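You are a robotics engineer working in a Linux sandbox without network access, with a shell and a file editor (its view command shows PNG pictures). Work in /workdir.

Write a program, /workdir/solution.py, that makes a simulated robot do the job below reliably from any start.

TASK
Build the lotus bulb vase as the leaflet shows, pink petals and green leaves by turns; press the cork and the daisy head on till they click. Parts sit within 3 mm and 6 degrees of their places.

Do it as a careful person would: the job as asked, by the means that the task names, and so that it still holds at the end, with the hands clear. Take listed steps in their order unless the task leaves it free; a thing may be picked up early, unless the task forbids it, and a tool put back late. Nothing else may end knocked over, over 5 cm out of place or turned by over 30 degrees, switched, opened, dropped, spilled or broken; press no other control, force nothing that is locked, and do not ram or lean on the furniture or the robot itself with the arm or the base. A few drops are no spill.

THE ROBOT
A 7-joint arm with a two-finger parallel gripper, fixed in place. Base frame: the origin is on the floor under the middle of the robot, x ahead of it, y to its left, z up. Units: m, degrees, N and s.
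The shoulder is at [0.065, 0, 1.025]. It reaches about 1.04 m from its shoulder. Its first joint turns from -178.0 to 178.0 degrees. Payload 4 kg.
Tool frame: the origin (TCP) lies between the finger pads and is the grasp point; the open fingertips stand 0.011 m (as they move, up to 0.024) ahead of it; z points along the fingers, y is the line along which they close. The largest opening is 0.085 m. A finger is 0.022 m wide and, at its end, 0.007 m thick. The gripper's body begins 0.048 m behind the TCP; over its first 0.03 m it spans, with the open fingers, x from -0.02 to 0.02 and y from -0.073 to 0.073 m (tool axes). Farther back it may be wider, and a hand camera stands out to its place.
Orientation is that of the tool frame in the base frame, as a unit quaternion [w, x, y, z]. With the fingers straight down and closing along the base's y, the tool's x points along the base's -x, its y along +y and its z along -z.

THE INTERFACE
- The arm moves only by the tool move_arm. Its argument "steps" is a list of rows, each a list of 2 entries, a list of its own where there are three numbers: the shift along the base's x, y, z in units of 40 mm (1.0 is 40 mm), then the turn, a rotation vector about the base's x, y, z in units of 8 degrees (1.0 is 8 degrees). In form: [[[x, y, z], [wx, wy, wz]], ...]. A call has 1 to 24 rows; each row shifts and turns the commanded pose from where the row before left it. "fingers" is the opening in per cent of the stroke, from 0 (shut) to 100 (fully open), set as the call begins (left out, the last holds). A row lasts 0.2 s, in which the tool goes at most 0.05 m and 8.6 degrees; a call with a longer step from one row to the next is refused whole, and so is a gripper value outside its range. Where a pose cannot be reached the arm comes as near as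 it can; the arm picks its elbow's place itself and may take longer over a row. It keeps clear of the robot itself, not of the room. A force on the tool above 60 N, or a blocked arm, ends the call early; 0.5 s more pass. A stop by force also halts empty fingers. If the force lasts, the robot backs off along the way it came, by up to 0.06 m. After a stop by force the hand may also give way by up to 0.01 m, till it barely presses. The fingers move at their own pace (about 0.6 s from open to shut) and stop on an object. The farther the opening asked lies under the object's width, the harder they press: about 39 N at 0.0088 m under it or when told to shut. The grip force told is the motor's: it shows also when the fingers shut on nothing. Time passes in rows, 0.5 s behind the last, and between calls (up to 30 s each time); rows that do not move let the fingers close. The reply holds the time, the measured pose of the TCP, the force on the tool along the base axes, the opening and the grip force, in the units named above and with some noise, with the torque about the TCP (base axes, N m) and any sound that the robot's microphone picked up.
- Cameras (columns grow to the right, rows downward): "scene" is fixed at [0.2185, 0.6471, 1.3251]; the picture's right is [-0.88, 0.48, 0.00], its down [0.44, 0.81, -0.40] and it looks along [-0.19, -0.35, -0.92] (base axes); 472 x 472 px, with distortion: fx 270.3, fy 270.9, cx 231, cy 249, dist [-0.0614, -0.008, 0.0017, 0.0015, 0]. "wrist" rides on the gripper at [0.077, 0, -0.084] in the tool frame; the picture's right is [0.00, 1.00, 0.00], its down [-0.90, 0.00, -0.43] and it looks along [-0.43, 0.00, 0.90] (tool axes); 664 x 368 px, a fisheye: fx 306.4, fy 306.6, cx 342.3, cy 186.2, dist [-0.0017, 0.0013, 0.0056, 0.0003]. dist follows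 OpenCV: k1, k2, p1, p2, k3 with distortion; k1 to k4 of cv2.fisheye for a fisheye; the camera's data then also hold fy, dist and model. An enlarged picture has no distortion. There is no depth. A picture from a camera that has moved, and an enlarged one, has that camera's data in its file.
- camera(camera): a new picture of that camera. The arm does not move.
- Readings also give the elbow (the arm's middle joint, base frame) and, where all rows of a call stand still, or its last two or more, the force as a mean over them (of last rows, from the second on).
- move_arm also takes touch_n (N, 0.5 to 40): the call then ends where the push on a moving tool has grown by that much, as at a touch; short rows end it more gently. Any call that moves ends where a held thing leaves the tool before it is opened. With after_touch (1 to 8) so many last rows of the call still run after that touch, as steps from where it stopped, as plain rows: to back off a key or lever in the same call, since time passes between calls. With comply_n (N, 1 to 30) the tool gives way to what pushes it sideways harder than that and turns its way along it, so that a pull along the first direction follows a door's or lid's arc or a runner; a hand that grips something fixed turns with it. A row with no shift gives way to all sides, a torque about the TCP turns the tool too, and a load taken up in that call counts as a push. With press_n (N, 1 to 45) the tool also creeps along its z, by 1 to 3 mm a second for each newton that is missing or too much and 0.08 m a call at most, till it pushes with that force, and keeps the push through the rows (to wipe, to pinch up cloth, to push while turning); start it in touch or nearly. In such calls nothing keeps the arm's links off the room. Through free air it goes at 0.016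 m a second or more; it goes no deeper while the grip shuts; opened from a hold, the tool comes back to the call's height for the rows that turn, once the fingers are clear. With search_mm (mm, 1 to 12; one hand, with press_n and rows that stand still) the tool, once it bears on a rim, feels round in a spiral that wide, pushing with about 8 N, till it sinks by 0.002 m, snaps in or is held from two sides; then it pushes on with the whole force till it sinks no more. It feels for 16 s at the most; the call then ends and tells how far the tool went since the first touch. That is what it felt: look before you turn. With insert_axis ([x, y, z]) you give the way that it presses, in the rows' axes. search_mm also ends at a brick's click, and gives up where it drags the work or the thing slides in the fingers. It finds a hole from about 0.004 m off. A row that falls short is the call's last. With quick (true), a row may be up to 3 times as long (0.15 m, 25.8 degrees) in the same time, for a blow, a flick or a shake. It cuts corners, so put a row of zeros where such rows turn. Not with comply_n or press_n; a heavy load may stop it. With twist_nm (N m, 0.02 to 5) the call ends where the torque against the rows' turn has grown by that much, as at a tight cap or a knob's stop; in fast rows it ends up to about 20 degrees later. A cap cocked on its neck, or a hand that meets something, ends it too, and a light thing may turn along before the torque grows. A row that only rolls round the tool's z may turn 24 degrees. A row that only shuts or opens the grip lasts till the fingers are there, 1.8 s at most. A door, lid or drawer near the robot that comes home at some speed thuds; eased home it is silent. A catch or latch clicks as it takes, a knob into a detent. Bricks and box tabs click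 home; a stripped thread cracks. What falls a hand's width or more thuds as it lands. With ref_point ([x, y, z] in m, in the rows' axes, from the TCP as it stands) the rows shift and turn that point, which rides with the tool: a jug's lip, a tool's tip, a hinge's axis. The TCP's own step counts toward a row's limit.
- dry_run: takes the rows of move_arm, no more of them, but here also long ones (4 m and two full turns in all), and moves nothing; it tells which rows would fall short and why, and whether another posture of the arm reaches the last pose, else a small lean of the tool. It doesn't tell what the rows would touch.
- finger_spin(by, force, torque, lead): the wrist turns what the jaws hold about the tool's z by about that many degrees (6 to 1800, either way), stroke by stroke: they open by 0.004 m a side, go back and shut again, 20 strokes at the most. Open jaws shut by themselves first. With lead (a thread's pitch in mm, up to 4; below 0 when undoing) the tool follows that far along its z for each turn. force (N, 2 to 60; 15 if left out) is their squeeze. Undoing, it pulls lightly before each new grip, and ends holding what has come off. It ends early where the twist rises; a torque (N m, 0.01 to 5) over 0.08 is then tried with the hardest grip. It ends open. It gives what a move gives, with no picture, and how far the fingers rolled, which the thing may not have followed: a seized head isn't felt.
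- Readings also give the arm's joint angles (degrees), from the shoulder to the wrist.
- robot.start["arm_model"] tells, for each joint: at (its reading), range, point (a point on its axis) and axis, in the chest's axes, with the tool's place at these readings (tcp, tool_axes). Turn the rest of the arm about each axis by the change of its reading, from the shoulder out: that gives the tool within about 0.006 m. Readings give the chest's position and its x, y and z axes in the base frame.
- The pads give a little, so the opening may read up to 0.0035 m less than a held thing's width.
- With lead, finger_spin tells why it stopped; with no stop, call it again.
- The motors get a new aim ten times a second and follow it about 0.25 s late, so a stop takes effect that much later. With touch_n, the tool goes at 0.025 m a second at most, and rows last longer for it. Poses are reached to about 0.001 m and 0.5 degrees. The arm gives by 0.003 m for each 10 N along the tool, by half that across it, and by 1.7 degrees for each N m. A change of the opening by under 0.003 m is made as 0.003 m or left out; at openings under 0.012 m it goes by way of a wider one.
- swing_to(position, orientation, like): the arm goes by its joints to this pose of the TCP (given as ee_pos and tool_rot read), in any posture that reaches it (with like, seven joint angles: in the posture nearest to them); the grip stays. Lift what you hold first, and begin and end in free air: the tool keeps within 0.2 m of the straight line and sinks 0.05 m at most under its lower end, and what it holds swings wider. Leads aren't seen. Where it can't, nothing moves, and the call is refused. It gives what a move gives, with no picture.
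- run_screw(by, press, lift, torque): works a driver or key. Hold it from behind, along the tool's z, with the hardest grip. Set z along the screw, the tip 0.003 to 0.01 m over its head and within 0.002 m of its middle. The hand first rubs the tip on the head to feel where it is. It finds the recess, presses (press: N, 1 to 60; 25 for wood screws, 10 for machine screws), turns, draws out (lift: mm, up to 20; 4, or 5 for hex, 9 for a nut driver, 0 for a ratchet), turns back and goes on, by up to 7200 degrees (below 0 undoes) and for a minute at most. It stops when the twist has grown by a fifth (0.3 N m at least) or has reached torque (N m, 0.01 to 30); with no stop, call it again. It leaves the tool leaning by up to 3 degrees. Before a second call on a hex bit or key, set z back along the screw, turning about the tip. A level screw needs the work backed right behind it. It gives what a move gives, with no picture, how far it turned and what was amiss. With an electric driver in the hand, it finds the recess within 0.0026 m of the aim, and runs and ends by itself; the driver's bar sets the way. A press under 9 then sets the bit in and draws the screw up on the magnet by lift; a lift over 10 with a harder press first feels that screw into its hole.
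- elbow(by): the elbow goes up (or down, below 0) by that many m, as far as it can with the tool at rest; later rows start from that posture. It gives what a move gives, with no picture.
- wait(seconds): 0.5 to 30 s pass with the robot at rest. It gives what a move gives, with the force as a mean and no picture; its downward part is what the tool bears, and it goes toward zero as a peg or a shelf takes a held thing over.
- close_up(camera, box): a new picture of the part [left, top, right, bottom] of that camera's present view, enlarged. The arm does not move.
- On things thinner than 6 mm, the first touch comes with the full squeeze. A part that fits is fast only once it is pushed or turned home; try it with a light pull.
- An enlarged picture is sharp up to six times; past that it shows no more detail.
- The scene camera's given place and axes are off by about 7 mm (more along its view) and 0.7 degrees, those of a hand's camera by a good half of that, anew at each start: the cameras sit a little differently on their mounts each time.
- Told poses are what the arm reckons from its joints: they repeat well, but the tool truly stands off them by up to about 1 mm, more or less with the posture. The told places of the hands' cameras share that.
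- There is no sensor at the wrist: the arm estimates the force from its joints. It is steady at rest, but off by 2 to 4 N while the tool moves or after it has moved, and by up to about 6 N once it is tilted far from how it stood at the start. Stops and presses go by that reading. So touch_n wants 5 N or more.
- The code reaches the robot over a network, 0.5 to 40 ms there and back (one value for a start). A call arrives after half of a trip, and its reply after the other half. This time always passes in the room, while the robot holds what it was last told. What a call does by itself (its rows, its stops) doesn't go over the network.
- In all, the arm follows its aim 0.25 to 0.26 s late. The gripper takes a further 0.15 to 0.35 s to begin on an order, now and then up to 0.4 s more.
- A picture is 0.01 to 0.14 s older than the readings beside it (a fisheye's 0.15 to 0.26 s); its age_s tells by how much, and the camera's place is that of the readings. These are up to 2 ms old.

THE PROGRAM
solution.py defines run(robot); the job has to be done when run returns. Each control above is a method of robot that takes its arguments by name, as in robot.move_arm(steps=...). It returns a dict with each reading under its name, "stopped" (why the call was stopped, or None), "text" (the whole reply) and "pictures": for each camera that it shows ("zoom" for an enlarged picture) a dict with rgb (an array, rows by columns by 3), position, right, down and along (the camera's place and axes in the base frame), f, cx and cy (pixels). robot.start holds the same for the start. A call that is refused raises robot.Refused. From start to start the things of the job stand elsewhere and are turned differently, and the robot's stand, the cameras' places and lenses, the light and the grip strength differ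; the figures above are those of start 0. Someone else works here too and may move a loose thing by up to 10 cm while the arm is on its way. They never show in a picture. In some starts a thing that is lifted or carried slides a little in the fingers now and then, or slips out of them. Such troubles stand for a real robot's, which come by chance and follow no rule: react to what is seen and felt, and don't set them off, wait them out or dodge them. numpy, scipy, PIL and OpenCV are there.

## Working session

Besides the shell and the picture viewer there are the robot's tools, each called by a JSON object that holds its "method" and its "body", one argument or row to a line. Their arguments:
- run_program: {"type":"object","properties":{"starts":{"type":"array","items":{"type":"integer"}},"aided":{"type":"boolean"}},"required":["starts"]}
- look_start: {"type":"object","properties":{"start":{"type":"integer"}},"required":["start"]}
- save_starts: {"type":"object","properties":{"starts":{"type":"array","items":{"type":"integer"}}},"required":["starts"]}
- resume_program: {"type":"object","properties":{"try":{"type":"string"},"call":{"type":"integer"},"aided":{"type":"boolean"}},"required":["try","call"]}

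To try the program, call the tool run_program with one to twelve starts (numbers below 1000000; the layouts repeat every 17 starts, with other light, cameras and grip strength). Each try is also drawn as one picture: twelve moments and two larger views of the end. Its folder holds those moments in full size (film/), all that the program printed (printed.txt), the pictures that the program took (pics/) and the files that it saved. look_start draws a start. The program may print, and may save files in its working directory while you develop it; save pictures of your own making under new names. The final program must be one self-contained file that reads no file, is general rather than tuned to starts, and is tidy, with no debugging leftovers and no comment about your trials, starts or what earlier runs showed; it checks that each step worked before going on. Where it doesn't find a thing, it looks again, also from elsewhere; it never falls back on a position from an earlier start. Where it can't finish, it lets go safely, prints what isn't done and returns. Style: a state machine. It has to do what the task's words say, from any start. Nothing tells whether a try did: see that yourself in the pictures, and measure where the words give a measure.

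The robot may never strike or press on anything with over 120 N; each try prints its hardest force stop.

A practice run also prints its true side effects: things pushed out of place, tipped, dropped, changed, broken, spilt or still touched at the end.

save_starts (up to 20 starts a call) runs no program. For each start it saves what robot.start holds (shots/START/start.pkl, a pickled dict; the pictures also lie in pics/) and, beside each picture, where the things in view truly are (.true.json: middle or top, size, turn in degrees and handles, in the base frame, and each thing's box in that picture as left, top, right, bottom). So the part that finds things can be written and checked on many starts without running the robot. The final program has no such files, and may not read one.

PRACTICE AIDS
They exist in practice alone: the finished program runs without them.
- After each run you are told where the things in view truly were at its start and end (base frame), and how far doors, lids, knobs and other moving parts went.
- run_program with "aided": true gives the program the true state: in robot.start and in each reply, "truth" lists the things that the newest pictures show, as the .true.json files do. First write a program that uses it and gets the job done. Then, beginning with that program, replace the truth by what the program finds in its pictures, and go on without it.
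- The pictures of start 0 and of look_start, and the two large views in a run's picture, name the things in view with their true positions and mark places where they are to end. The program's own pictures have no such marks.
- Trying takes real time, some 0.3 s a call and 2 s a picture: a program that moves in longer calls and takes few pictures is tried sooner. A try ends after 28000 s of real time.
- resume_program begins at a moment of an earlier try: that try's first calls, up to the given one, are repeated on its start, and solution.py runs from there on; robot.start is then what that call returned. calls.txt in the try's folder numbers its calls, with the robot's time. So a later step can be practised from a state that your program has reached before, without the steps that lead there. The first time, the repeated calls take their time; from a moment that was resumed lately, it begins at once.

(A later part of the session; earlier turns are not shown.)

```bash
cd /workdir; cat > lib0.py <<'EOF'
import numpy as np, cv2, pickle
from scipy.spatial.transform import Rotation as Rot
def quat2R(q): return Rot.from_quat([q[1],q[2],q[3],q[0]]).as_matrix()
def R2quat(R):
    q=Rot.from_matrix(R).as_quat(); return [float(q[3]),float(q[0]),float(q[1]),float(q[2])]
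def unit(v): v=np.asarray(v,float); return v/np.linalg.norm(v)
def rotv(v,deg): return Rot.from_rotvec(unit(v)*np.radians(deg)).as_matrix()
DOWN=np.diag([-1.,1.,-1.])
def down(yaw): return rotv([0,0,1],yaw)@DOWN
class Arm:
    def __init__(s,robot):
        s.r=robot; s.last=robot.start; s.n=0
    @property
    def p(s): return np.array(s.last['ee_pos'])
    @property
    def R(s): return quat2R(s.last['tool_rot'])
    def go(s,p=None,R=None,v=0.04,w=7.5,**kw):
        p=s.p if p is None else np.array(p,float); R=s.R if R is None else R
        d=p-s.p; rv=np.degrees(Rot.from_matrix(R@s.R.T).as_rotvec())
        n=max(1,int(np.ceil(max(np.linalg.norm(d)/v,np.linalg.norm(rv)/w))))
        row=[list(d/n/0.04),list(rv/n/8)]
        while n>0:
            k=min(n,24); n-=k
            s.last=s.r.move_arm(steps=[row]*k,**kw)
            if s.last['stopped']: print('STOP',s.last['stopped']); break
        return s.last
    def pic(s,name,cam='wrist',box=None):
        r=s.r.camera(camera=cam) if box is None else s.r.close_up(camera=cam,box=box)
        P=list(r['pictures'].values())[0]
        pickle.dump((P,r.get('truth'),{k:v for k,v in r.items() if k not in('pictures','truth')}),open(name+'.pkl','wb'))
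        cv2.imwrite(name+'.png',P['rgb'][:,:,::-1])
        return P
def look_R(along,up=(0,0,1)):
    """tool orientation so that camera looks along 'along' and picture's up is 'up'"""
    a=unit(along); d=-np.array(up,float); d=unit(d-a*(d@a)); r=np.cross(d,a)
    C=np.stack([r,d,a],1)
    Ct=np.stack([[0,1,0],unit([-.9027,0,-.4304]),unit([-.4304,0,.9027])],1)
    return C@Ct.T
CAM=np.array([0.077,0,-0.084])
EOF
cat > solution.py <<'EOF'
import sys; sys.path.insert(0,'/workdir')
EOF
cat lib0.py > solution.py; cat >> solution.py <<'EOF'
def run(robot):
    a=Arm(robot)
    L=np.array([0.622,0.532,0.893]); n=np.array([np.cos(np.radians(49)),np.sin(np.radians(49)),0])
    al=unit(n*np.cos(np.radians(35))+np.array([0,0,-np.sin(np.radians(35))]))
    R=look_R(al)
    c=L-al*0.36
    p=c-R@CAM
    print(p,R2quat(R))
    r=robot.swing_to(position=list(p),orientation=R2quat(R)); a.last=r
    print(r['text']); print(r.keys())
    a.pic('full')
    a.pic('z0',box=[170,50,510,320])
    a.pic('z1',box=[170,60,350,200])
    a.pic('z2',box=[330,60,510,200])
    a.pic('z3',box=[170,160,350,300])
    a.pic('z4',box=[330,160,510,300])
    r=a.go(a.p+[0,0,0.01]); print(r['text'], r['pictures'].keys())
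EOF
```

```text
(no output)
```

{"method": "run_program", "body": {
  "starts": [5],
  "aided": true
}}

```text
start 5: the program ran to its end; ended at 10 s after 8 calls; force stops 0; side effects: none; picture: runs/003_start5/film.png
truly, at the start (base frame, m): slotted lotus disc middle [0.506, 0.338, 0.774], turned -49.0 degrees; pink craft stick petal middle [0.206, 0.471, 0.812], turned 51.0 degrees; green craft stick leaf middle [0.282, 0.41, 0.801], turned 51.0 degrees; pink craft stick petal middle [0.295, 0.502, 0.812], turned 51.0 degrees; green craft stick leaf middle [0.243, 0.441, 0.801], turned 51.0 degrees; pink craft stick petal middle [0.323, 0.377, 0.812], turned 51.0 degrees; green craft stick leaf middle [0.255, 0.535, 0.801], turned 51.0 degrees; pink craft stick petal middle [0.373, 0.44, 0.812], turned 51.0 degrees; green craft stick leaf middle [0.332, 0.472, 0.801], turned 51.0 degrees; large pearl ring middle [0.524, 0.121, 0.779], turned -46.0 degrees; dabbed bulb middle [0.602, 0.191, 0.825], turned -46.0 degrees; small pearl ring middle [0.572, 0.071, 0.778], turned -46.0 degrees; flower stem middle [0.662, 0.151, 0.807], turned -46.0 degrees; cork middle [0.584, -0.013, 0.779], turned -67.0 degrees; daisy head middle [0.65, 0.049, 0.779], turned -46.0 degrees; lotus leaflet middle [0.622, 0.532, 0.893], turned -41.0 degrees
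truly, at the end (base frame, m): slotted lotus disc middle [0.506, 0.338, 0.774], turned -49.0 degrees; pink craft stick petal middle [0.206, 0.471, 0.812], turned 51.0 degrees; green craft stick leaf middle [0.282, 0.41, 0.801], turned 51.0 degrees; pink craft stick petal middle [0.295, 0.502, 0.812], turned 51.0 degrees; green craft stick leaf middle [0.243, 0.441, 0.801], turned 51.0 degrees; pink craft stick petal middle [0.323, 0.377, 0.812], turned 51.0 degrees; pink craft stick petal middle [0.373, 0.44, 0.812], turned 51.0 degrees; green craft stick leaf middle [0.332, 0.472, 0.801], turned 51.0 degrees; large pearl ring middle [0.524, 0.121, 0.779], turned -46.0 degrees; dabbed bulb middle [0.602, 0.191, 0.825], turned -46.0 degrees; small pearl ring middle [0.572, 0.071, 0.778], turned -46.0 degrees; flower stem middle [0.662, 0.151, 0.807], turned -46.0 degrees; cork middle [0.584, -0.013, 0.779], turned -67.0 degrees; daisy head middle [0.65, 0.049, 0.779], turned -46.0 degrees; lotus leaflet middle [0.622, 0.532, 0.893], turned -41.0 degrees; petal board middle [0.288, 0.457, 0.769], turned -39.0 degrees
[0.47453837 0.36236479 1.00966903] [-0.2679195644892754, 0.694555980122766, 0.31652739607911246, 0.587895828332671]
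time: 8.8
ee_pos: [0.4744, 0.3627, 1.0097]
tool_rot: [-0.267, 0.695, 0.316, 0.588]
ft_force: [-1.5, 1.7, -2.1]
torque: [-0.12, -0.34, -0.14]
grip_width: 0.0852
grasp_force: 0.0
joint angles: [-0.4, 43.7, -44.8, 141.9, 7.4, -71.1, 28.9]
elbow: [0.3481, -0.009, 1.332]
chest position: [-0.0001, -0.0, 1.0247]
chest axes: [[1.0, 0.0, 0.0], [0.0, 1.0, 0.0], [0.0, 0.0, 1.0]]
dict_keys(['stopped', 'text', 'time', 'ee_pos', 'tool_rot', 'ft_force', 'torque', 'grip_width', 'grasp_force', 'joint angles', 'elbow', 'chest position', 'chest axes', 'truth', 'pictures'])
time: 10.0
ee_pos: [0.4742, 0.3626, 1.0197]
tool_rot: [-0.267, 0.695, 0.316, 0.588]
ft_force: [-1.5, 1.6, -3.8]
torque: [0.01, -0.53, -0.13]
grip_width: 0.0852
grasp_force: 0.0
joint angles: [-1.2, 41.5, -45.7, 141.6, 6.7, -69.0, 27.8]
elbow: [0.3351, -0.0131, 1.343]
joints allow a turn about the tool's z of: [330.0, -280.0]
chest position: [-0.0001, -0.0, 1.0247]
chest axes: [[1.0, 0.0, 0.0], [0.0, 1.0, 0.0], [0.0, 0.0, 1.0]] dict_keys([])
```

```bash
cd /workdir; ls -R runs/003_start5; cat runs/003_start5/calls.txt; python3 -c "
import pickle
P,t,r=pickle.load(open('runs/003_start5/z1.pkl','rb')); print({k:(v if k!='rgb' else v.shape) for k,v in P.items()}); print(r['text'])"
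```

```text
runs/003_start5:
calls.txt
film
film.png
full.pkl
full.png
pics
printed.txt
solution.py
z0.pkl
z0.png
z1.pkl
z1.png
z2.pkl
z2.png
z3.pkl
z3.png
z4.pkl
z4.png

runs/003_start5/film:
00_0s.png
01_0s.png
02_0s.png
03_9s.png
04_9s.png
05_9s.png
06_9s.png
07_9s.png
08_9s.png
09_10s.png
10_10s.png
11_10s.png

runs/003_start5/pics:
000_scene.json
000_scene.png
000_wrist.json
000_wrist.png
003_wrist.json
003_wrist.png
004_zoom.json
004_zoom.png
005_zoom.json
005_zoom.png
006_zoom.json
006_zoom.png
007_zoom.json
007_zoom.png
008_zoom.json
008_zoom.png
1 8.8 s swing_to
2 8.8 s camera
3 8.9 s close_up
4 9.0 s close_up
5 9.1 s close_up
6 9.1 s close_up
7 9.2 s close_up
8 10.0 s move_arm
{'position': array([0.4272, 0.3087, 1.0996]), 'right': array([ 7.532e-01, -6.579e-01, -3.000e-04]), 'down': array([-0.3785, -0.4331, -0.8181]), 'along': array([ 0.538 ,  0.6162, -0.5751]), 'f': 946.1, 'cx': 638.5, 'cy': 541.7, 'age_s': 0.188, 'rgb': (664, 664, 3)}
3.09 times; it has an f, cx and cy of its own
```

View /workdir/runs/003_start5/z0.png

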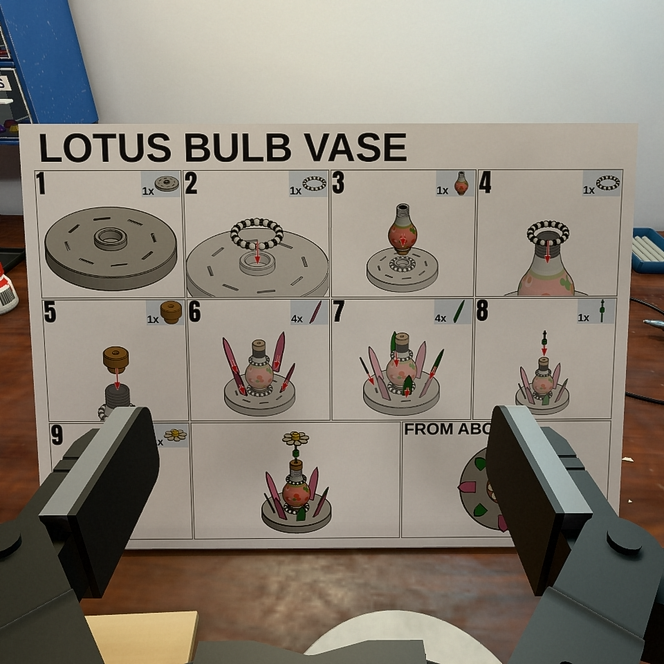

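View /workdir/runs/003_start5/film.png

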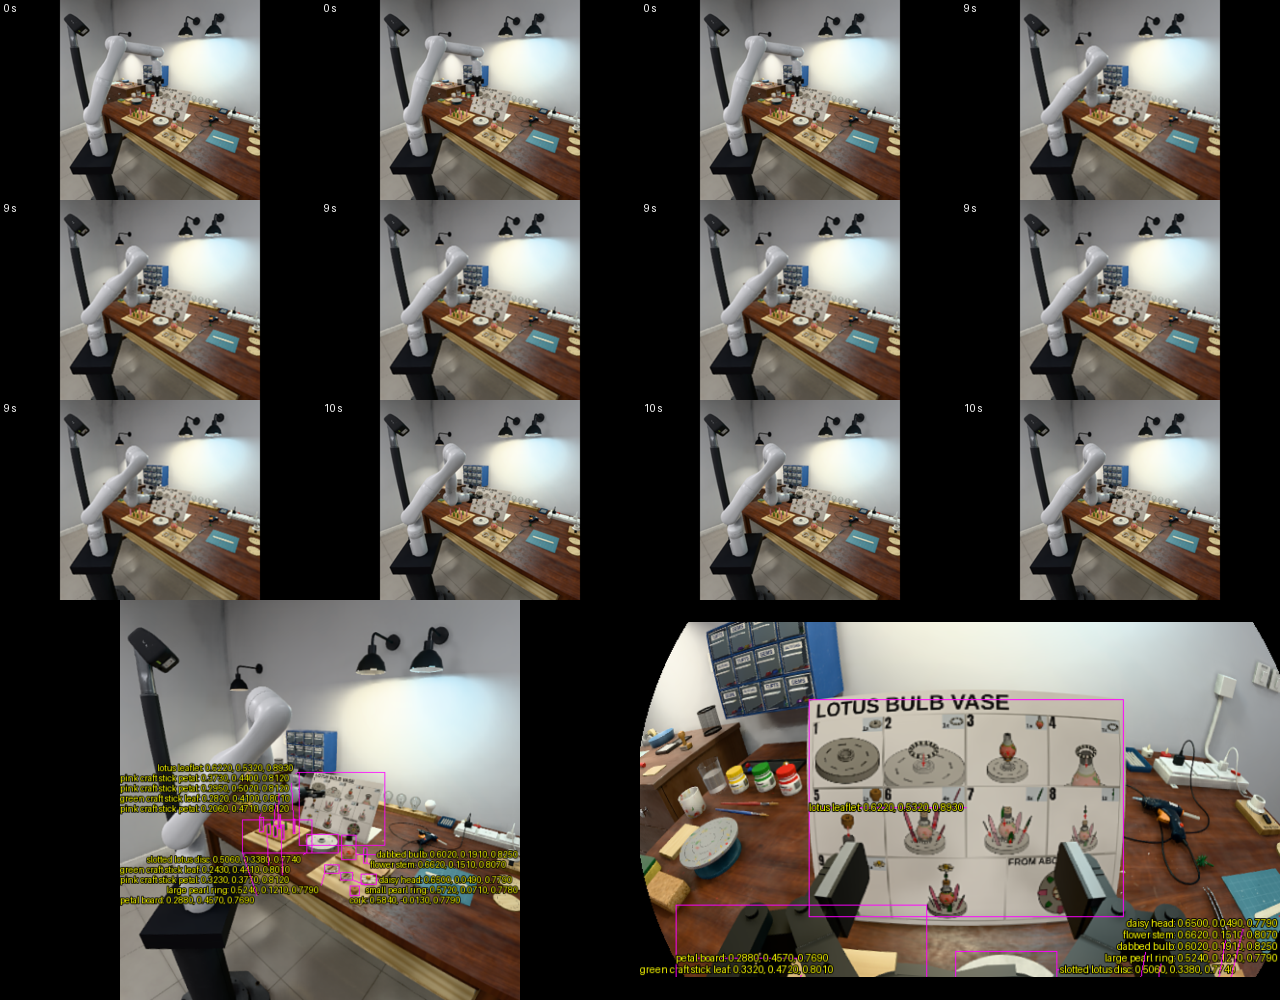

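```bash
cd /workdir; cat >> lib0.py <<'EOF'
def box_at(P,X,half):
    """box in the wrist picture round the world point X"""
    v=np.array(X)-P['position']; c=np.array([v@P['right'],v@P['down'],v@P['along']])
    r=np.hypot(c[0],c[1]); th=np.arctan2(r,c[2]); k=P['dist']
    td=th*(1+k[0]*th**2+k[1]*th**4+k[2]*th**6+k[3]*th**8)
    u=P['cx']+P['f']*td*c[0]/max(r,1e-9); w=P['cy']+P['fy']*td*c[1]/max(r,1e-9)
    return [int(u-half),int(w-half),int(u+half),int(w+half)]
EOF
cat lib0.py > solution.py; cat >> solution.py <<'EOF'
def run(robot):
    a=Arm(robot)
    L=np.array([0.622,0.532,0.893]); n=np.array([np.cos(np.radians(49)),np.sin(np.radians(49)),0])
    def view(T,az,el,dist,name,half=50,swing=False):
        al=np.array([np.cos(np.radians(az))*np.cos(np.radians(el)),np.sin(np.radians(az))*np.cos(np.radians(el)),-np.sin(np.radians(el))])
        R=look_R(al); c=np.array(T)-al*dist; p=c-R@CAM
        if swing: a.last=robot.swing_to(position=list(p),orientation=R2quat(R))
        else: a.go(p,R)
        print(name,p,a.p,a.last['joint angles'])
        robot.wait(seconds=0.5)
        a.pic(name,box=[342-half,186-half,342+half,186+half])
    view(L-[0,0,0.08],49,40,0.33,'l0',150,True)
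    a.pic('l1',box=[170,20,350,200])
    a.pic('l2',box=[330,20,510,200])
    a.pic('l3',box=[190,120,300,230])
    a.pic('l4',box=[290,120,400,230])
    a.pic('l5',box=[390,120,500,230])
    view([0.506,0.338,0.774],49,45,0.25,'disc45',100)
    view([0.602,0.191,0.825],30,35,0.25,'bulb',80)
    view([0.662,0.151,0.807],10,35,0.22,'stem',70)
    view([0.65,0.049,0.779],0,35,0.22,'daisy',55)
    view([0.584,-0.013,0.779],0,35,0.22,'cork',40)
    view([0.548,0.096,0.779],0,35,0.22,'rings',90)
EOF
```

```text
(no output)
```

{"method": "run_program", "body": {
  "starts": [5],
  "aided": true
}}

```text
start 5: the program ran to its end; ended at 24 s after 26 calls; force stops 0; side effects: none; picture: runs/004_start5/film.png
truly, at the start (base frame, m): slotted lotus disc middle [0.506, 0.338, 0.774], turned -49.0 degrees; pink craft stick petal middle [0.206, 0.471, 0.812], turned 51.0 degrees; green craft stick leaf middle [0.282, 0.41, 0.801], turned 51.0 degrees; pink craft stick petal middle [0.295, 0.502, 0.812], turned 51.0 degrees; green craft stick leaf middle [0.243, 0.441, 0.801], turned 51.0 degrees; pink craft stick petal middle [0.323, 0.377, 0.812], turned 51.0 degrees; green craft stick leaf middle [0.255, 0.535, 0.801], turned 51.0 degrees; pink craft stick petal middle [0.373, 0.44, 0.812], turned 51.0 degrees; green craft stick leaf middle [0.332, 0.472, 0.801], turned 51.0 degrees; large pearl ring middle [0.524, 0.121, 0.779], turned -46.0 degrees; dabbed bulb middle [0.602, 0.191, 0.825], turned -46.0 degrees; small pearl ring middle [0.572, 0.071, 0.778], turned -46.0 degrees; flower stem middle [0.662, 0.151, 0.807], turned -46.0 degrees; cork middle [0.584, -0.013, 0.779], turned -67.0 degrees; daisy head middle [0.65, 0.049,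 0.779], turned -46.0 degrees; lotus leaflet middle [0.622, 0.532, 0.893], turned -41.0 degrees
truly, at the end (base frame, m): slotted lotus disc middle [0.506, 0.338, 0.774], turned -49.0 degrees; pink craft stick petal middle [0.206, 0.471, 0.812], turned 51.0 degrees; green craft stick leaf middle [0.282, 0.41, 0.801], turned 51.0 degrees; pink craft stick petal middle [0.295, 0.502, 0.812], turned 51.0 degrees; green craft stick leaf middle [0.243, 0.441, 0.801], turned 51.0 degrees; pink craft stick petal middle [0.323, 0.377, 0.812], turned 51.0 degrees; green craft stick leaf middle [0.255, 0.535, 0.801], turned 51.0 degrees; pink craft stick petal middle [0.373, 0.44, 0.812], turned 51.0 degrees; green craft stick leaf middle [0.332, 0.472, 0.801], turned 51.0 degrees; large pearl ring middle [0.524, 0.121, 0.779], turned -46.0 degrees; dabbed bulb middle [0.602, 0.191, 0.825], turned -46.0 degrees; small pearl ring middle [0.572, 0.071, 0.778], turned -46.0 degrees; flower stem middle [0.662, 0.151, 0.807], turned -46.0 degrees; cork middle [0.584, -0.013, 0.779], turned -67.0 degrees; daisy head middle [0.65, 0.049, 0.779], turned -46.0 degrees; petal board middle [0.288, 0.457, 0.769], turned -39.0 degrees
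l0 [0.49684767 0.38802871 0.92953134] [0.4972 0.3881 0.9294] [2.9, 56.7, -43.5, 135.3, 6.4, -70.8, 36.8]
disc45 [0.42509939 0.2449345  0.85014552] [0.4647 0.3235 0.8941] [-10.5, 70.2, -51.2, 145.1, 10.4, -76.8, 53.9]
bulb [0.48537918 0.12366894 0.87857562] [0.4657 0.3225 0.8944] [-13.4, 73.9, -56.0, 144.9, 8.4, -75.7, 60.1]
stem [0.55358491 0.13188349 0.84336833] [0.4673 0.3199 0.8932] [-18.1, 83.2, -65.7, 144.9, 3.5, -75.0, 73.9]
daisy [0.53991243 0.049      0.81536833] [0.468  0.3176 0.8931] [-19.8, 88.5, -70.3, 145.0, 1.4, -75.8, 80.8]
cork [ 0.47391243 -0.013       0.81536833] [0.4677 0.3173 0.8925] [-21.9, 98.0, -79.0, 145.0, -3.6, -76.4, 94.4]
rings [0.43791243 0.096      0.81536833] [0.4684 0.3168 0.892 ] [-22.5, 104.2, -84.4, 144.9, -6.5, -77.4, 102.8]
```

```bash
cd /workdir; cat > mont.py <<'EOF'
import sys,cv2,numpy as np
out=sys.argv[1]; cols=int(sys.argv[2]); sz=int(sys.argv[3]); fs=sys.argv[4:]
ims=[]
for f in fs:
    a=cv2.imread(f); h,w=a.shape[:2]; s=sz/max(h,w); a=cv2.resize(a,None,fx=s,fy=s,interpolation=cv2.INTER_AREA if s<1 else cv2.INTER_CUBIC)
    cv2.putText(a,f.split('/')[-1][:-4],(4,14),0,0.5,(255,0,255),1); ims.append(a)
H=max(a.shape[0] for a in ims); W=max(a.shape[1] for a in ims)
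rows=(len(ims)+cols-1)//cols
M=np.zeros((rows*H,cols*W,3),np.uint8)
for i,a in enumerate(ims): M[i//cols*H:i//cols*H+a.shape[0],i%cols*W:i%cols*W+a.shape[1]]=a
cv2.imwrite(out,M)
EOF
python3 mont.py tmp/m.png 3 560 runs/004_start5/l[0-5].png
```

```text
(no output)
```

View /workdir/tmp/m.png

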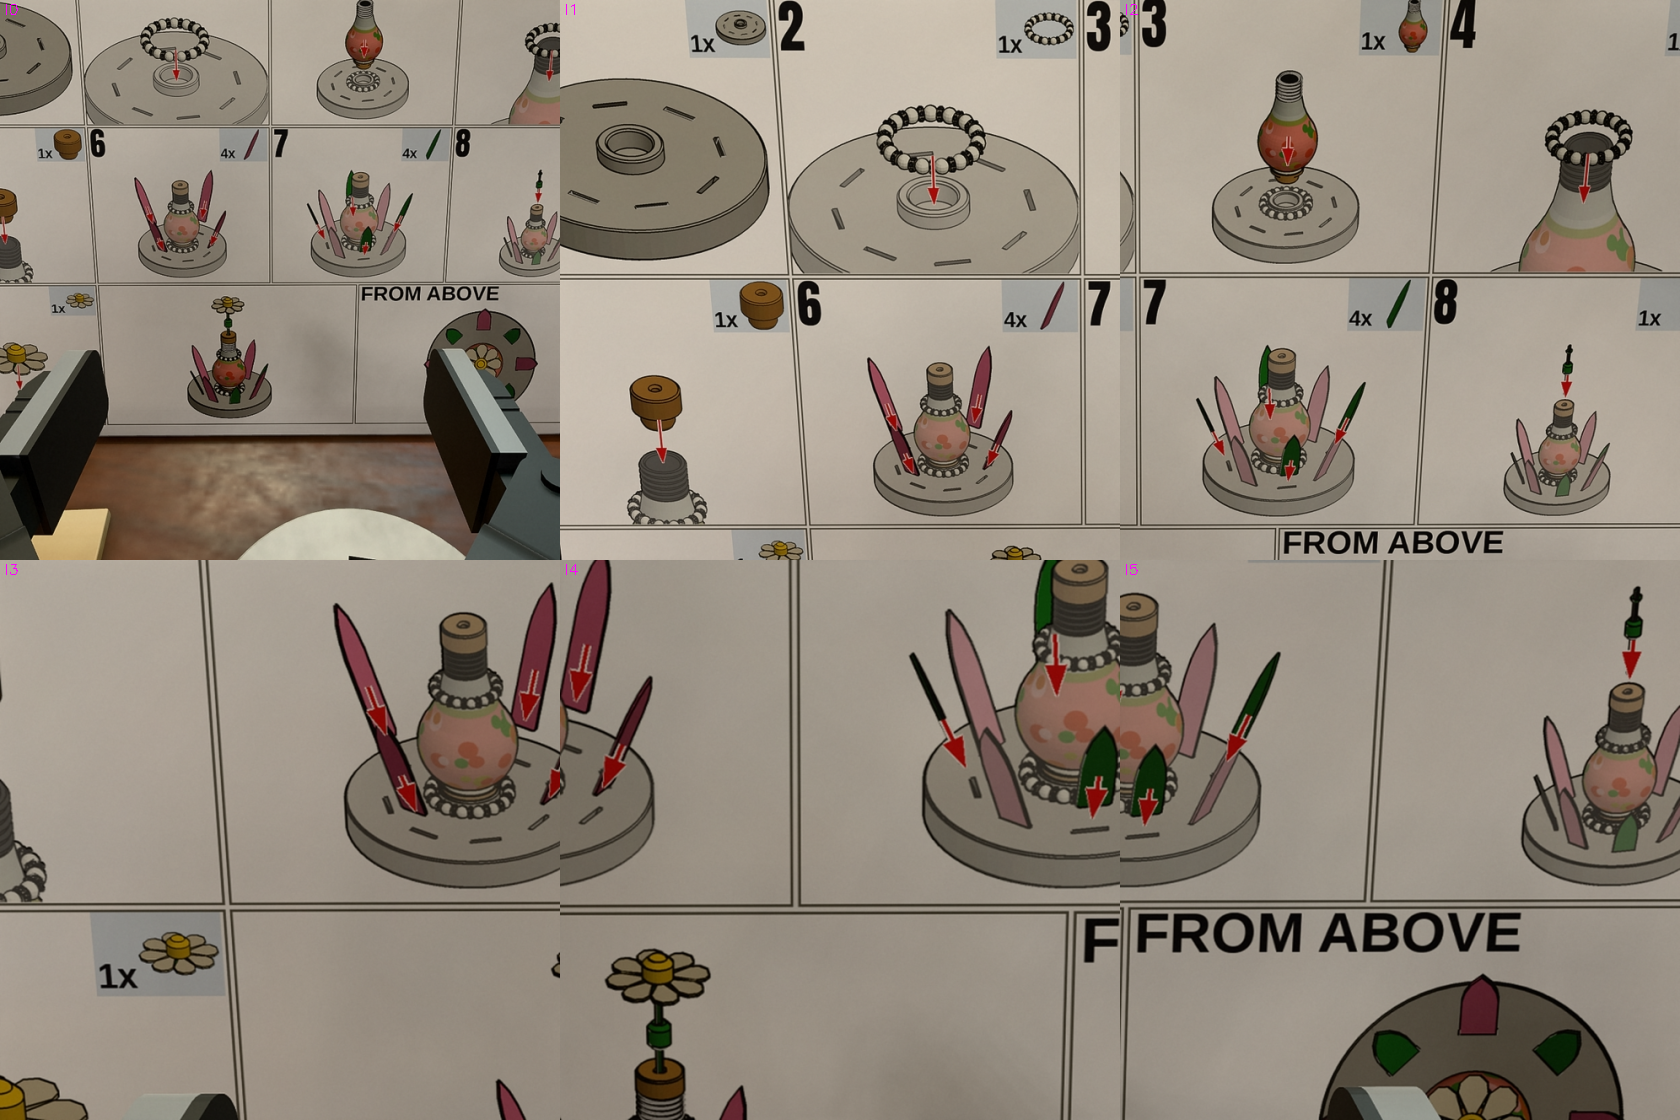

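```bash
cd /workdir; cat > kin.py <<'EOF'
import numpy as np, pickle
from scipy.spatial.transform import Rotation as Rot
class Kin:
    def __init__(s,start):
        m=start['arm_model']; s.q0=np.radians(m['at']); s.lim=np.radians(m['range'])
        s.pt=np.array(m['point']); s.ax=np.array(m['axis']); s.ax/=np.linalg.norm(s.ax,axis=1)[:,None]
        s.tcp=np.array(m['tcp']); s.T=np.array(m['tool_axes']).T
        s.c=np.array(start['chest position']); s.C=np.array(start['chest axes']).T
    def fk(s,q):
        R=np.eye(3); t=np.zeros(3); P=[];A=[]
        for i in range(7):
            P.append(R@s.pt[i]+t); A.append(R@s.ax[i])
            Ri=Rot.from_rotvec(s.ax[i]*(q[i]-s.q0[i])).as_matrix()
            t=t+R@(s.pt[i]-Ri@s.pt[i]); R=R@Ri
        return s.c+R@s.tcp+t, R@s.T, np.array(P)+s.c, np.array(A)
    def ik(s,p,R,q,it=100):
        q=q.copy()
        for _ in range(it):
            pp,RR,P,A=s.fk(q)
            e=np.r_[p-pp,0.3*Rot.from_matrix(R@RR.T).as_rotvec()]
            if np.linalg.norm(e)<1e-4: return q,True
            J=np.vstack([np.cross(A,pp-P).T,0.3*A.T])
            dq=J.T@np.linalg.solve(J@J.T+1e-4*np.eye(6),e)
            dq*=min(1,0.3/np.abs(dq).max())
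            q=np.clip(q+dq,s.lim[:,0],s.lim[:,1])
        return q,False
if __name__=='__main__':
    for i in (0,5,9):
        d=pickle.load(open(f'shots/{i}/start.pkl','rb')); k=Kin(d)
        p,R,P,A=k.fk(np.zeros(7)); np.set_printoptions(precision=4,suppress=True)
        print(p,R,P,A,sep='\n')
EOF
python3 kin.py | head -20
cat lib0.py > solution.py; cat >> solution.py <<'EOF'
def run(robot):
    a=Arm(robot)
    def view(T,az,el,dist,name,half=50,swing=False):
        al=np.array([np.cos(np.radians(az))*np.cos(np.radians(el)),np.sin(np.radians(az))*np.cos(np.radians(el)),-np.sin(np.radians(el))])
        R=look_R(al,up=[np.cos(np.radians(az)),np.sin(np.radians(az)),0]); 
        R=look_R(al,up=-np.array([np.cos(np.radians(az)),np.sin(np.radians(az)),0]))
        c=np.array(T)-al*dist; p=c-R@CAM
        a.go(a.p+[0,0,max(0,0.95-a.p[2])]); a.go([p[0],p[1],max(p[2],0.95)],R); a.go(p,R)
        print(name,p,a.p,a.last['joint angles'])
        robot.wait(seconds=0.5)
        a.pic(name,box=[342-half,186-half,342+half,186+half])
    view([0.506,0.338,0.782],40,89,0.25,'disc90',100)
    view([0.506,0.338,0.782],40,55,0.2,'disc55',120)
    view([0.602,0.191,0.825],20,45,0.22,'bulb',80)
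    view([0.662,0.151,0.807],0,45,0.2,'stem',70)
    view([0.65,0.049,0.779],0,45,0.17,'daisy',65)
    view([0.584,-0.013,0.779],0,45,0.17,'cork',45)
    view([0.548,0.096,0.779],0,50,0.2,'rings',100)
    view([0.548,0.096,0.779],0,89,0.2,'rings90',100)
    view([0.35,0.44,0.81],20,45,0.22,'petals',120)
EOF
```

```text
[0.0601 0.0014 2.0694]
[[-1.     -0.0001  0.    ]
 [ 0.0001 -1.      0.    ]
 [ 0.      0.      1.    ]]
[[ 0.0601  0.      0.8964]
 [ 0.0601 -0.0054  1.0248]
 [ 0.0601 -0.0118  1.2351]
 [ 0.0601 -0.0053  1.4456]
 [ 0.06    0.001   1.6541]
 [ 0.06    0.0012  1.7599]
 [ 0.06    0.0014  1.9274]]
[[ 0.      0.      1.    ]
 [ 0.      1.      0.    ]
 [ 0.     -0.     -1.    ]
 [ 0.0001  1.      0.    ]
 [ 0.0001  0.0001 -1.    ]
 [ 0.0001  1.     -0.    ]
 [-0.     -0.     -1.    ]]
[0.0598 0.0013 2.0693]
[[-1.     -0.0001 -0.0001]
```

{"method": "run_program", "body": {
  "starts": [5],
  "aided": true
}}

```text
start 5: the program ran to its end; ended at 44 s after 45 calls; force stops 0; side effects: none; picture: runs/005_start5/film.png
truly, at the start (base frame, m): slotted lotus disc middle [0.506, 0.338, 0.774], turned -49.0 degrees; pink craft stick petal middle [0.206, 0.471, 0.812], turned 51.0 degrees; green craft stick leaf middle [0.282, 0.41, 0.801], turned 51.0 degrees; pink craft stick petal middle [0.295, 0.502, 0.812], turned 51.0 degrees; green craft stick leaf middle [0.243, 0.441, 0.801], turned 51.0 degrees; pink craft stick petal middle [0.323, 0.377, 0.812], turned 51.0 degrees; green craft stick leaf middle [0.255, 0.535, 0.801], turned 51.0 degrees; pink craft stick petal middle [0.373, 0.44, 0.812], turned 51.0 degrees; green craft stick leaf middle [0.332, 0.472, 0.801], turned 51.0 degrees; large pearl ring middle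 [0.524, 0.121, 0.779], turned -46.0 degrees; dabbed bulb middle [0.602, 0.191, 0.825], turned -46.0 degrees; small pearl ring middle [0.572, 0.071, 0.778], turned -46.0 degrees; flower stem middle [0.662, 0.151, 0.807], turned -46.0 degrees; cork middle [0.584, -0.013, 0.779], turned -67.0 degrees; daisy head middle [0.65, 0.049, 0.779], turned -46.0 degrees; lotus leaflet middle [0.622, 0.532, 0.893], turned -41.0 degrees
truly, at the end (base frame, m): slotted lotus disc middle [0.506, 0.338, 0.774], turned -49.0 degrees; pink craft stick petal middle [0.206, 0.471, 0.812], turned 51.0 degrees; green craft stick leaf middle [0.282, 0.41, 0.801], turned 51.0 degrees; pink craft stick petal middle [0.295, 0.502, 0.812], turned 51.0 degrees; green craft stick leaf middle [0.243, 0.441, 0.801], turned 51.0 degrees; pink craft stick petal middle [0.323, 0.377, 0.812], turned 51.0 degrees; green craft stick leaf middle [0.255, 0.535, 0.801], turned 51.0 degrees; pink craft stick petal middle [0.373, 0.44, 0.812], turned 51.0 degrees; green craft stick leaf middle [0.332, 0.472, 0.801], turned 51.0 degrees; large pearl ring middle [0.524, 0.121, 0.779], turned -46.0 degrees; dabbed bulb middle [0.602, 0.191, 0.825], turned -46.0 degrees; small pearl ring middle [0.572, 0.071, 0.778], turned -46.0 degrees; flower stem middle [0.662, 0.151, 0.807], turned -46.0 degrees; cork middle [0.584, -0.013, 0.779], turned -67.0 degrees; daisy head middle [0.65, 0.049, 0.779], turned -46.0 degrees; petal board middle [0.288, 0.457, 0.769], turned -39.0 degrees
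disc90 [0.52965997 0.35785307 0.92359907] [0.5207 0.3483 0.9544] [34.7, 64.5, -15.9, 20.0, 13.5, 117.4, 175.3]
disc55 [0.48692794 0.32199664 0.87570452] [0.4861 0.3225 0.8758] [18.9, 37.6, -28.3, 92.7, 23.6, 46.0, 163.7]
bulb [0.55038051 0.17221204 0.92709979] [0.5505 0.1719 0.9277] [1.2, 25.8, -24.8, 103.4, 19.8, 34.6, 163.7]
stem [0.62120982 0.151      0.89495766] [0.6213 0.1506 0.8948] [8.8, 34.4, -14.4, 93.3, 24.7, 36.9, 143.1]
daisy [0.63042302 0.049      0.84574445] [0.6302 0.0494 0.8457] [-3.0, 37.5, -13.7, 99.1, 24.5, 26.5, 153.0]
cork [ 0.56442302 -0.013       0.84574445] [ 0.5657 -0.013   0.8464] [-17.7, 32.5, -21.6, 111.7, 31.2, 20.7, 153.7]
rings [0.51503105 0.096      0.87017805] [0.5154 0.0959 0.8693] [-4.9, 28.4, -26.0, 112.0, 31.7, 31.8, 137.5]
rings90 [0.57975852 0.096      0.87060669] [0.5797 0.0964 0.8702] [-2.0, 61.4, -30.1, 48.9, 18.3, 98.3, 159.7]
petals [0.29838051 0.42121204 0.91209979] [0.2987 0.4216 0.9116] [47.9, 27.9, -30.8, 105.5, 43.0, 46.5, 96.3]
```

```bash
cd /workdir; r=runs/005_start5; python3 mont.py tmp/m.png 3 620 $r/{disc90,disc55,bulb,stem,daisy,cork,rings,rings90,petals}.png
```

```text
(no output)
```

View /workdir/tmp/m.png

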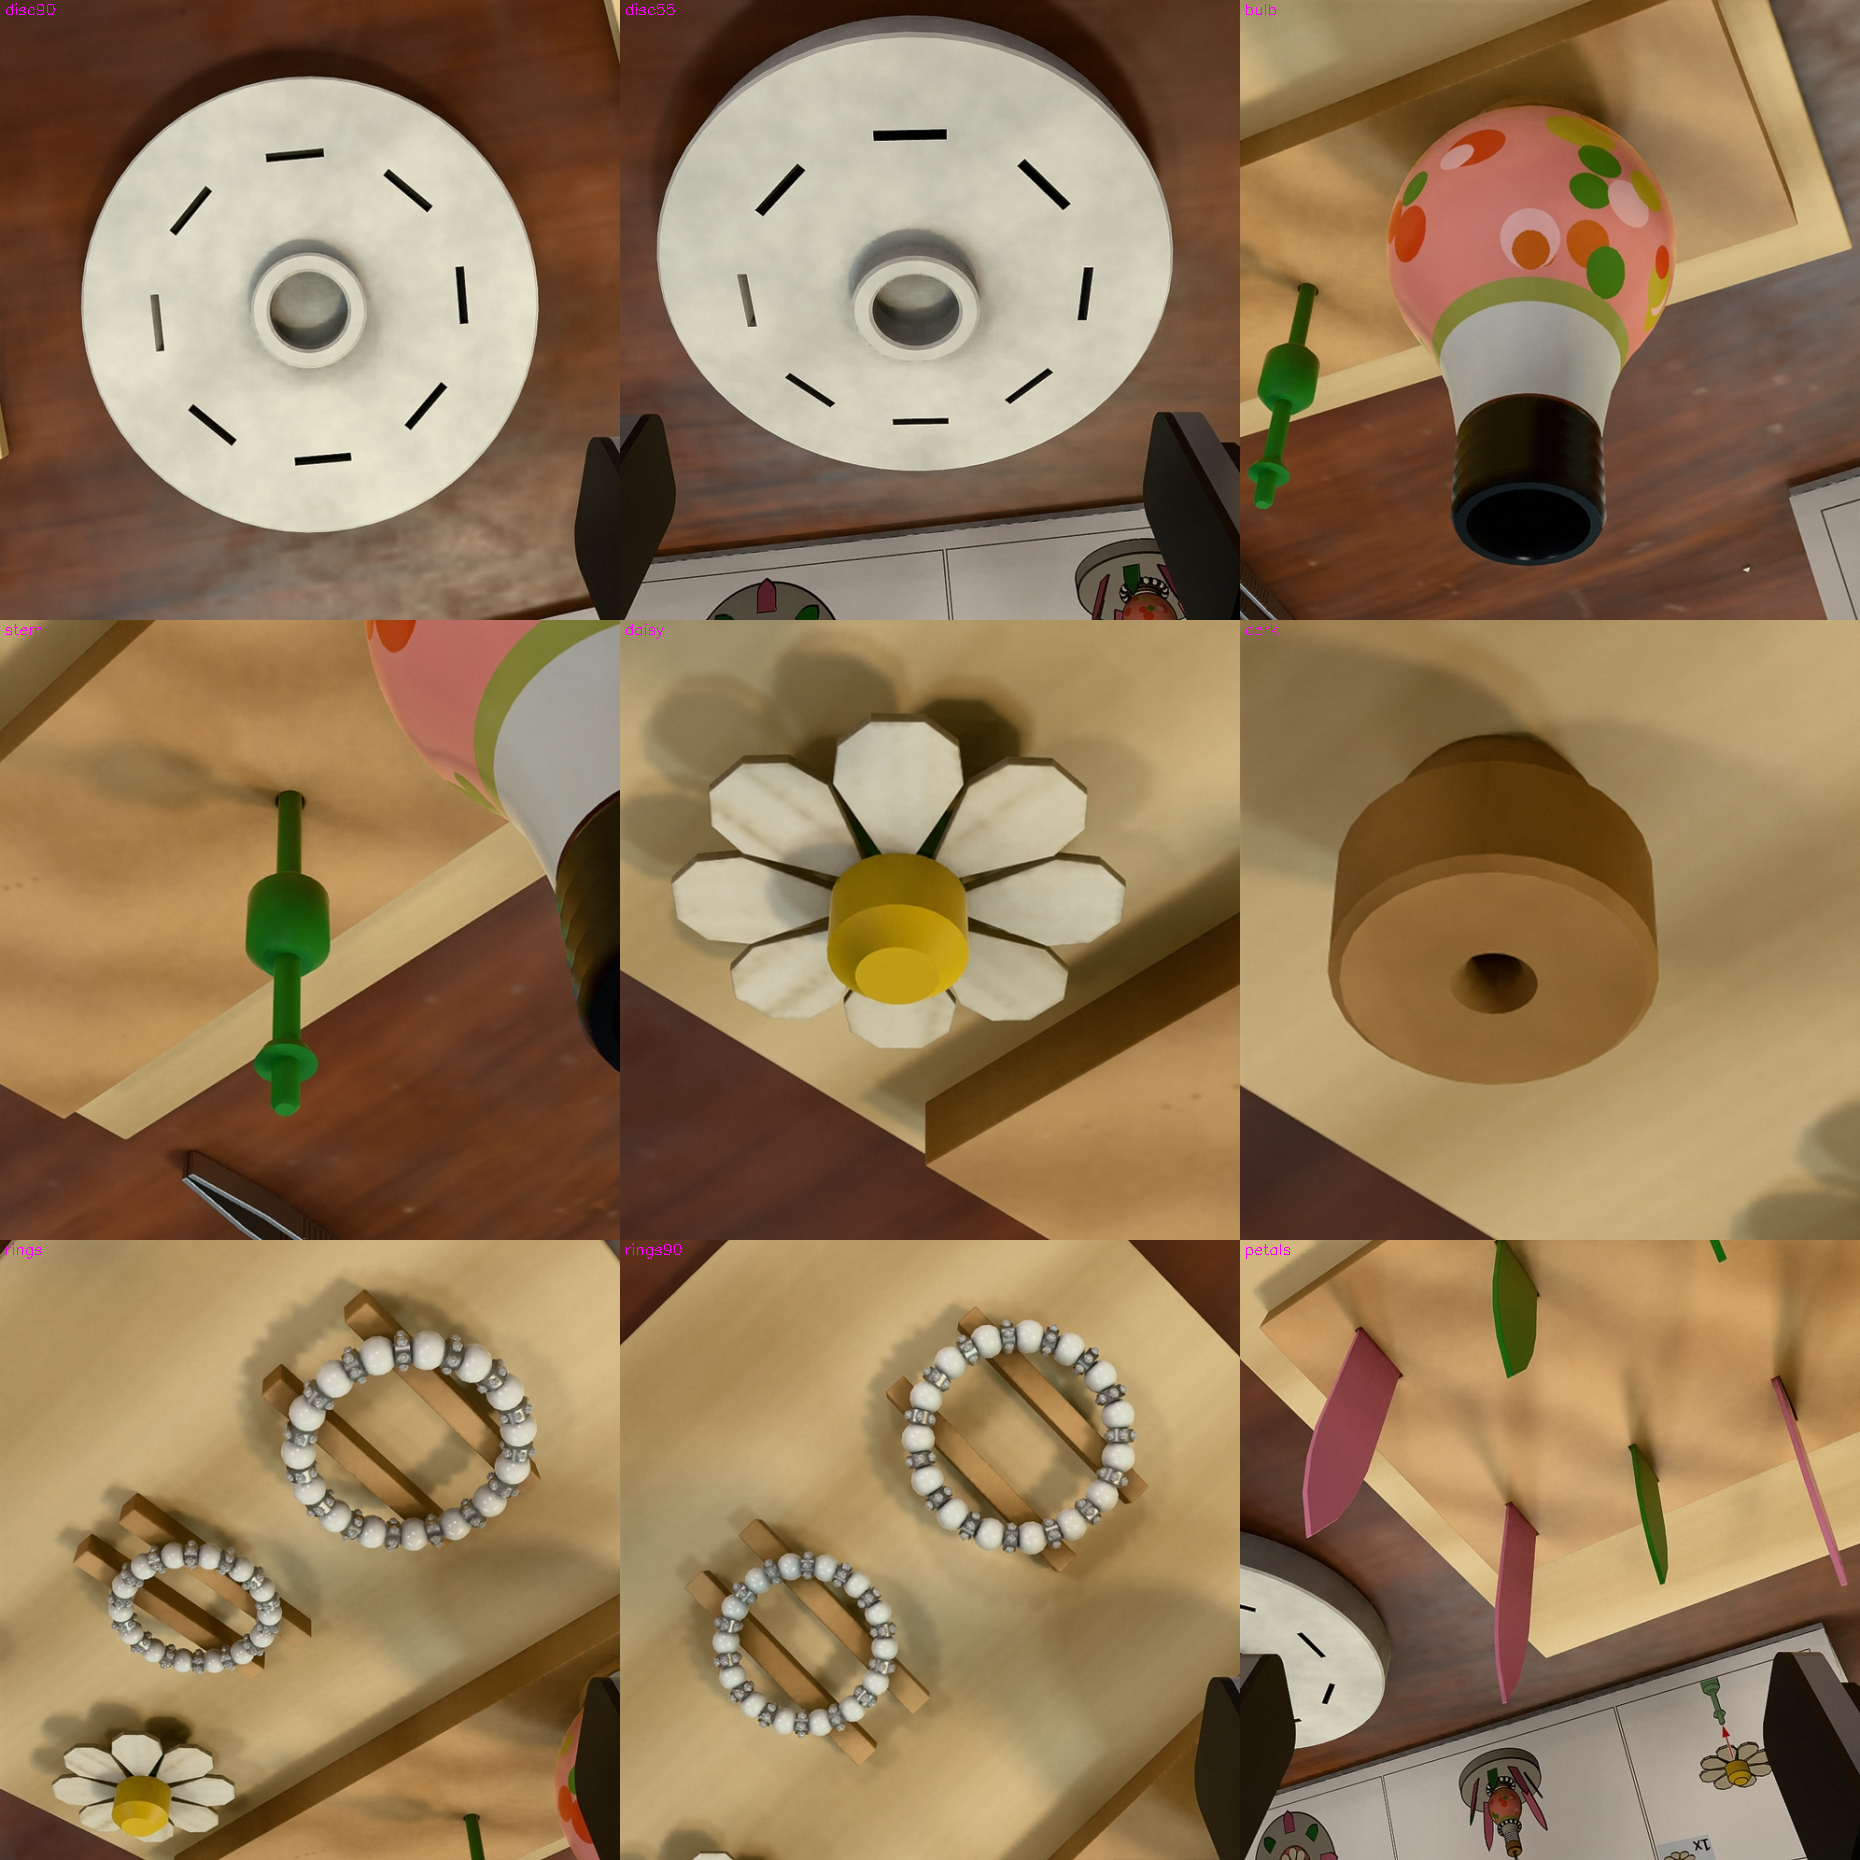

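```bash
cd /workdir; cat lib0.py > solution.py; cat >> solution.py <<'EOF'
def run(robot):
    np.set_printoptions(precision=2,suppress=True)
    a=Arm(robot)
    D=np.array([t['centre'] for t in robot.start['truth'] if 'disc' in t['name']][0]); D[2]=0.778
    az=np.degrees(np.arctan2(D[1],D[0]-0.06))
    def err(p,R): return (a.p-p)*1000, np.degrees(Rot.from_matrix(a.R@R.T).as_rotvec())
    k=0
    for yaw,tilt,roll,dist in [(0,0,0,.22),(60,0,0,.22),(120,0,0,.22),(180,0,0,.22),(180,-20,0,.22),(180,20,0,.22),(120,0,15,.3),(60,0,-15,.3),(0,20,0,.3),(0,0,20,.2),(0,0,-20,.2),(0,0,0,.32),(0,0,0,.17)]:
        R=down(az+yaw)@rotv([0,1,0],tilt)@rotv([1,0,0],roll)
        al=R@unit([-.4304,0,.9027]); p=D-al*dist-R@CAM
        a.go(p,R); e0=err(p,R)
        a.go(p,R); e1=err(p,R)
        a.go(p,R); e2=err(p,R)
        print(k,*e0,'|',*e1,'|',*e2,a.last['joint angles'],a.last['ft_force'])
        a.last=robot.wait(seconds=0.5)
        h=int(306*0.085/dist)
        a.pic('d%02d'%k,box=[342-h,186-h,342+h,186+h]); k+=1
    for f in (100,50,20,0):
        a.last=robot.move_arm(steps=[[[0,0,0],[0,0,0]]]*5,fingers=f); print(f,a.last['grip_width'],a.last['grasp_force'],a.last['time'],a.p*1000)
        a.pic('f%03d'%f,box=[342-140,368-280,342+140,368])
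    for d in [0.2,0.2,0.2,-0.2,-0.2,0.5,-0.5,1,-1,0,0,0]:
        p0=a.p; a.last=robot.move_arm(steps=[[[d/40,0,0],[0,0,0]]]); print(d,(a.p-p0)*1000,a.last['time'])
EOF
```

```text
(no output)
```

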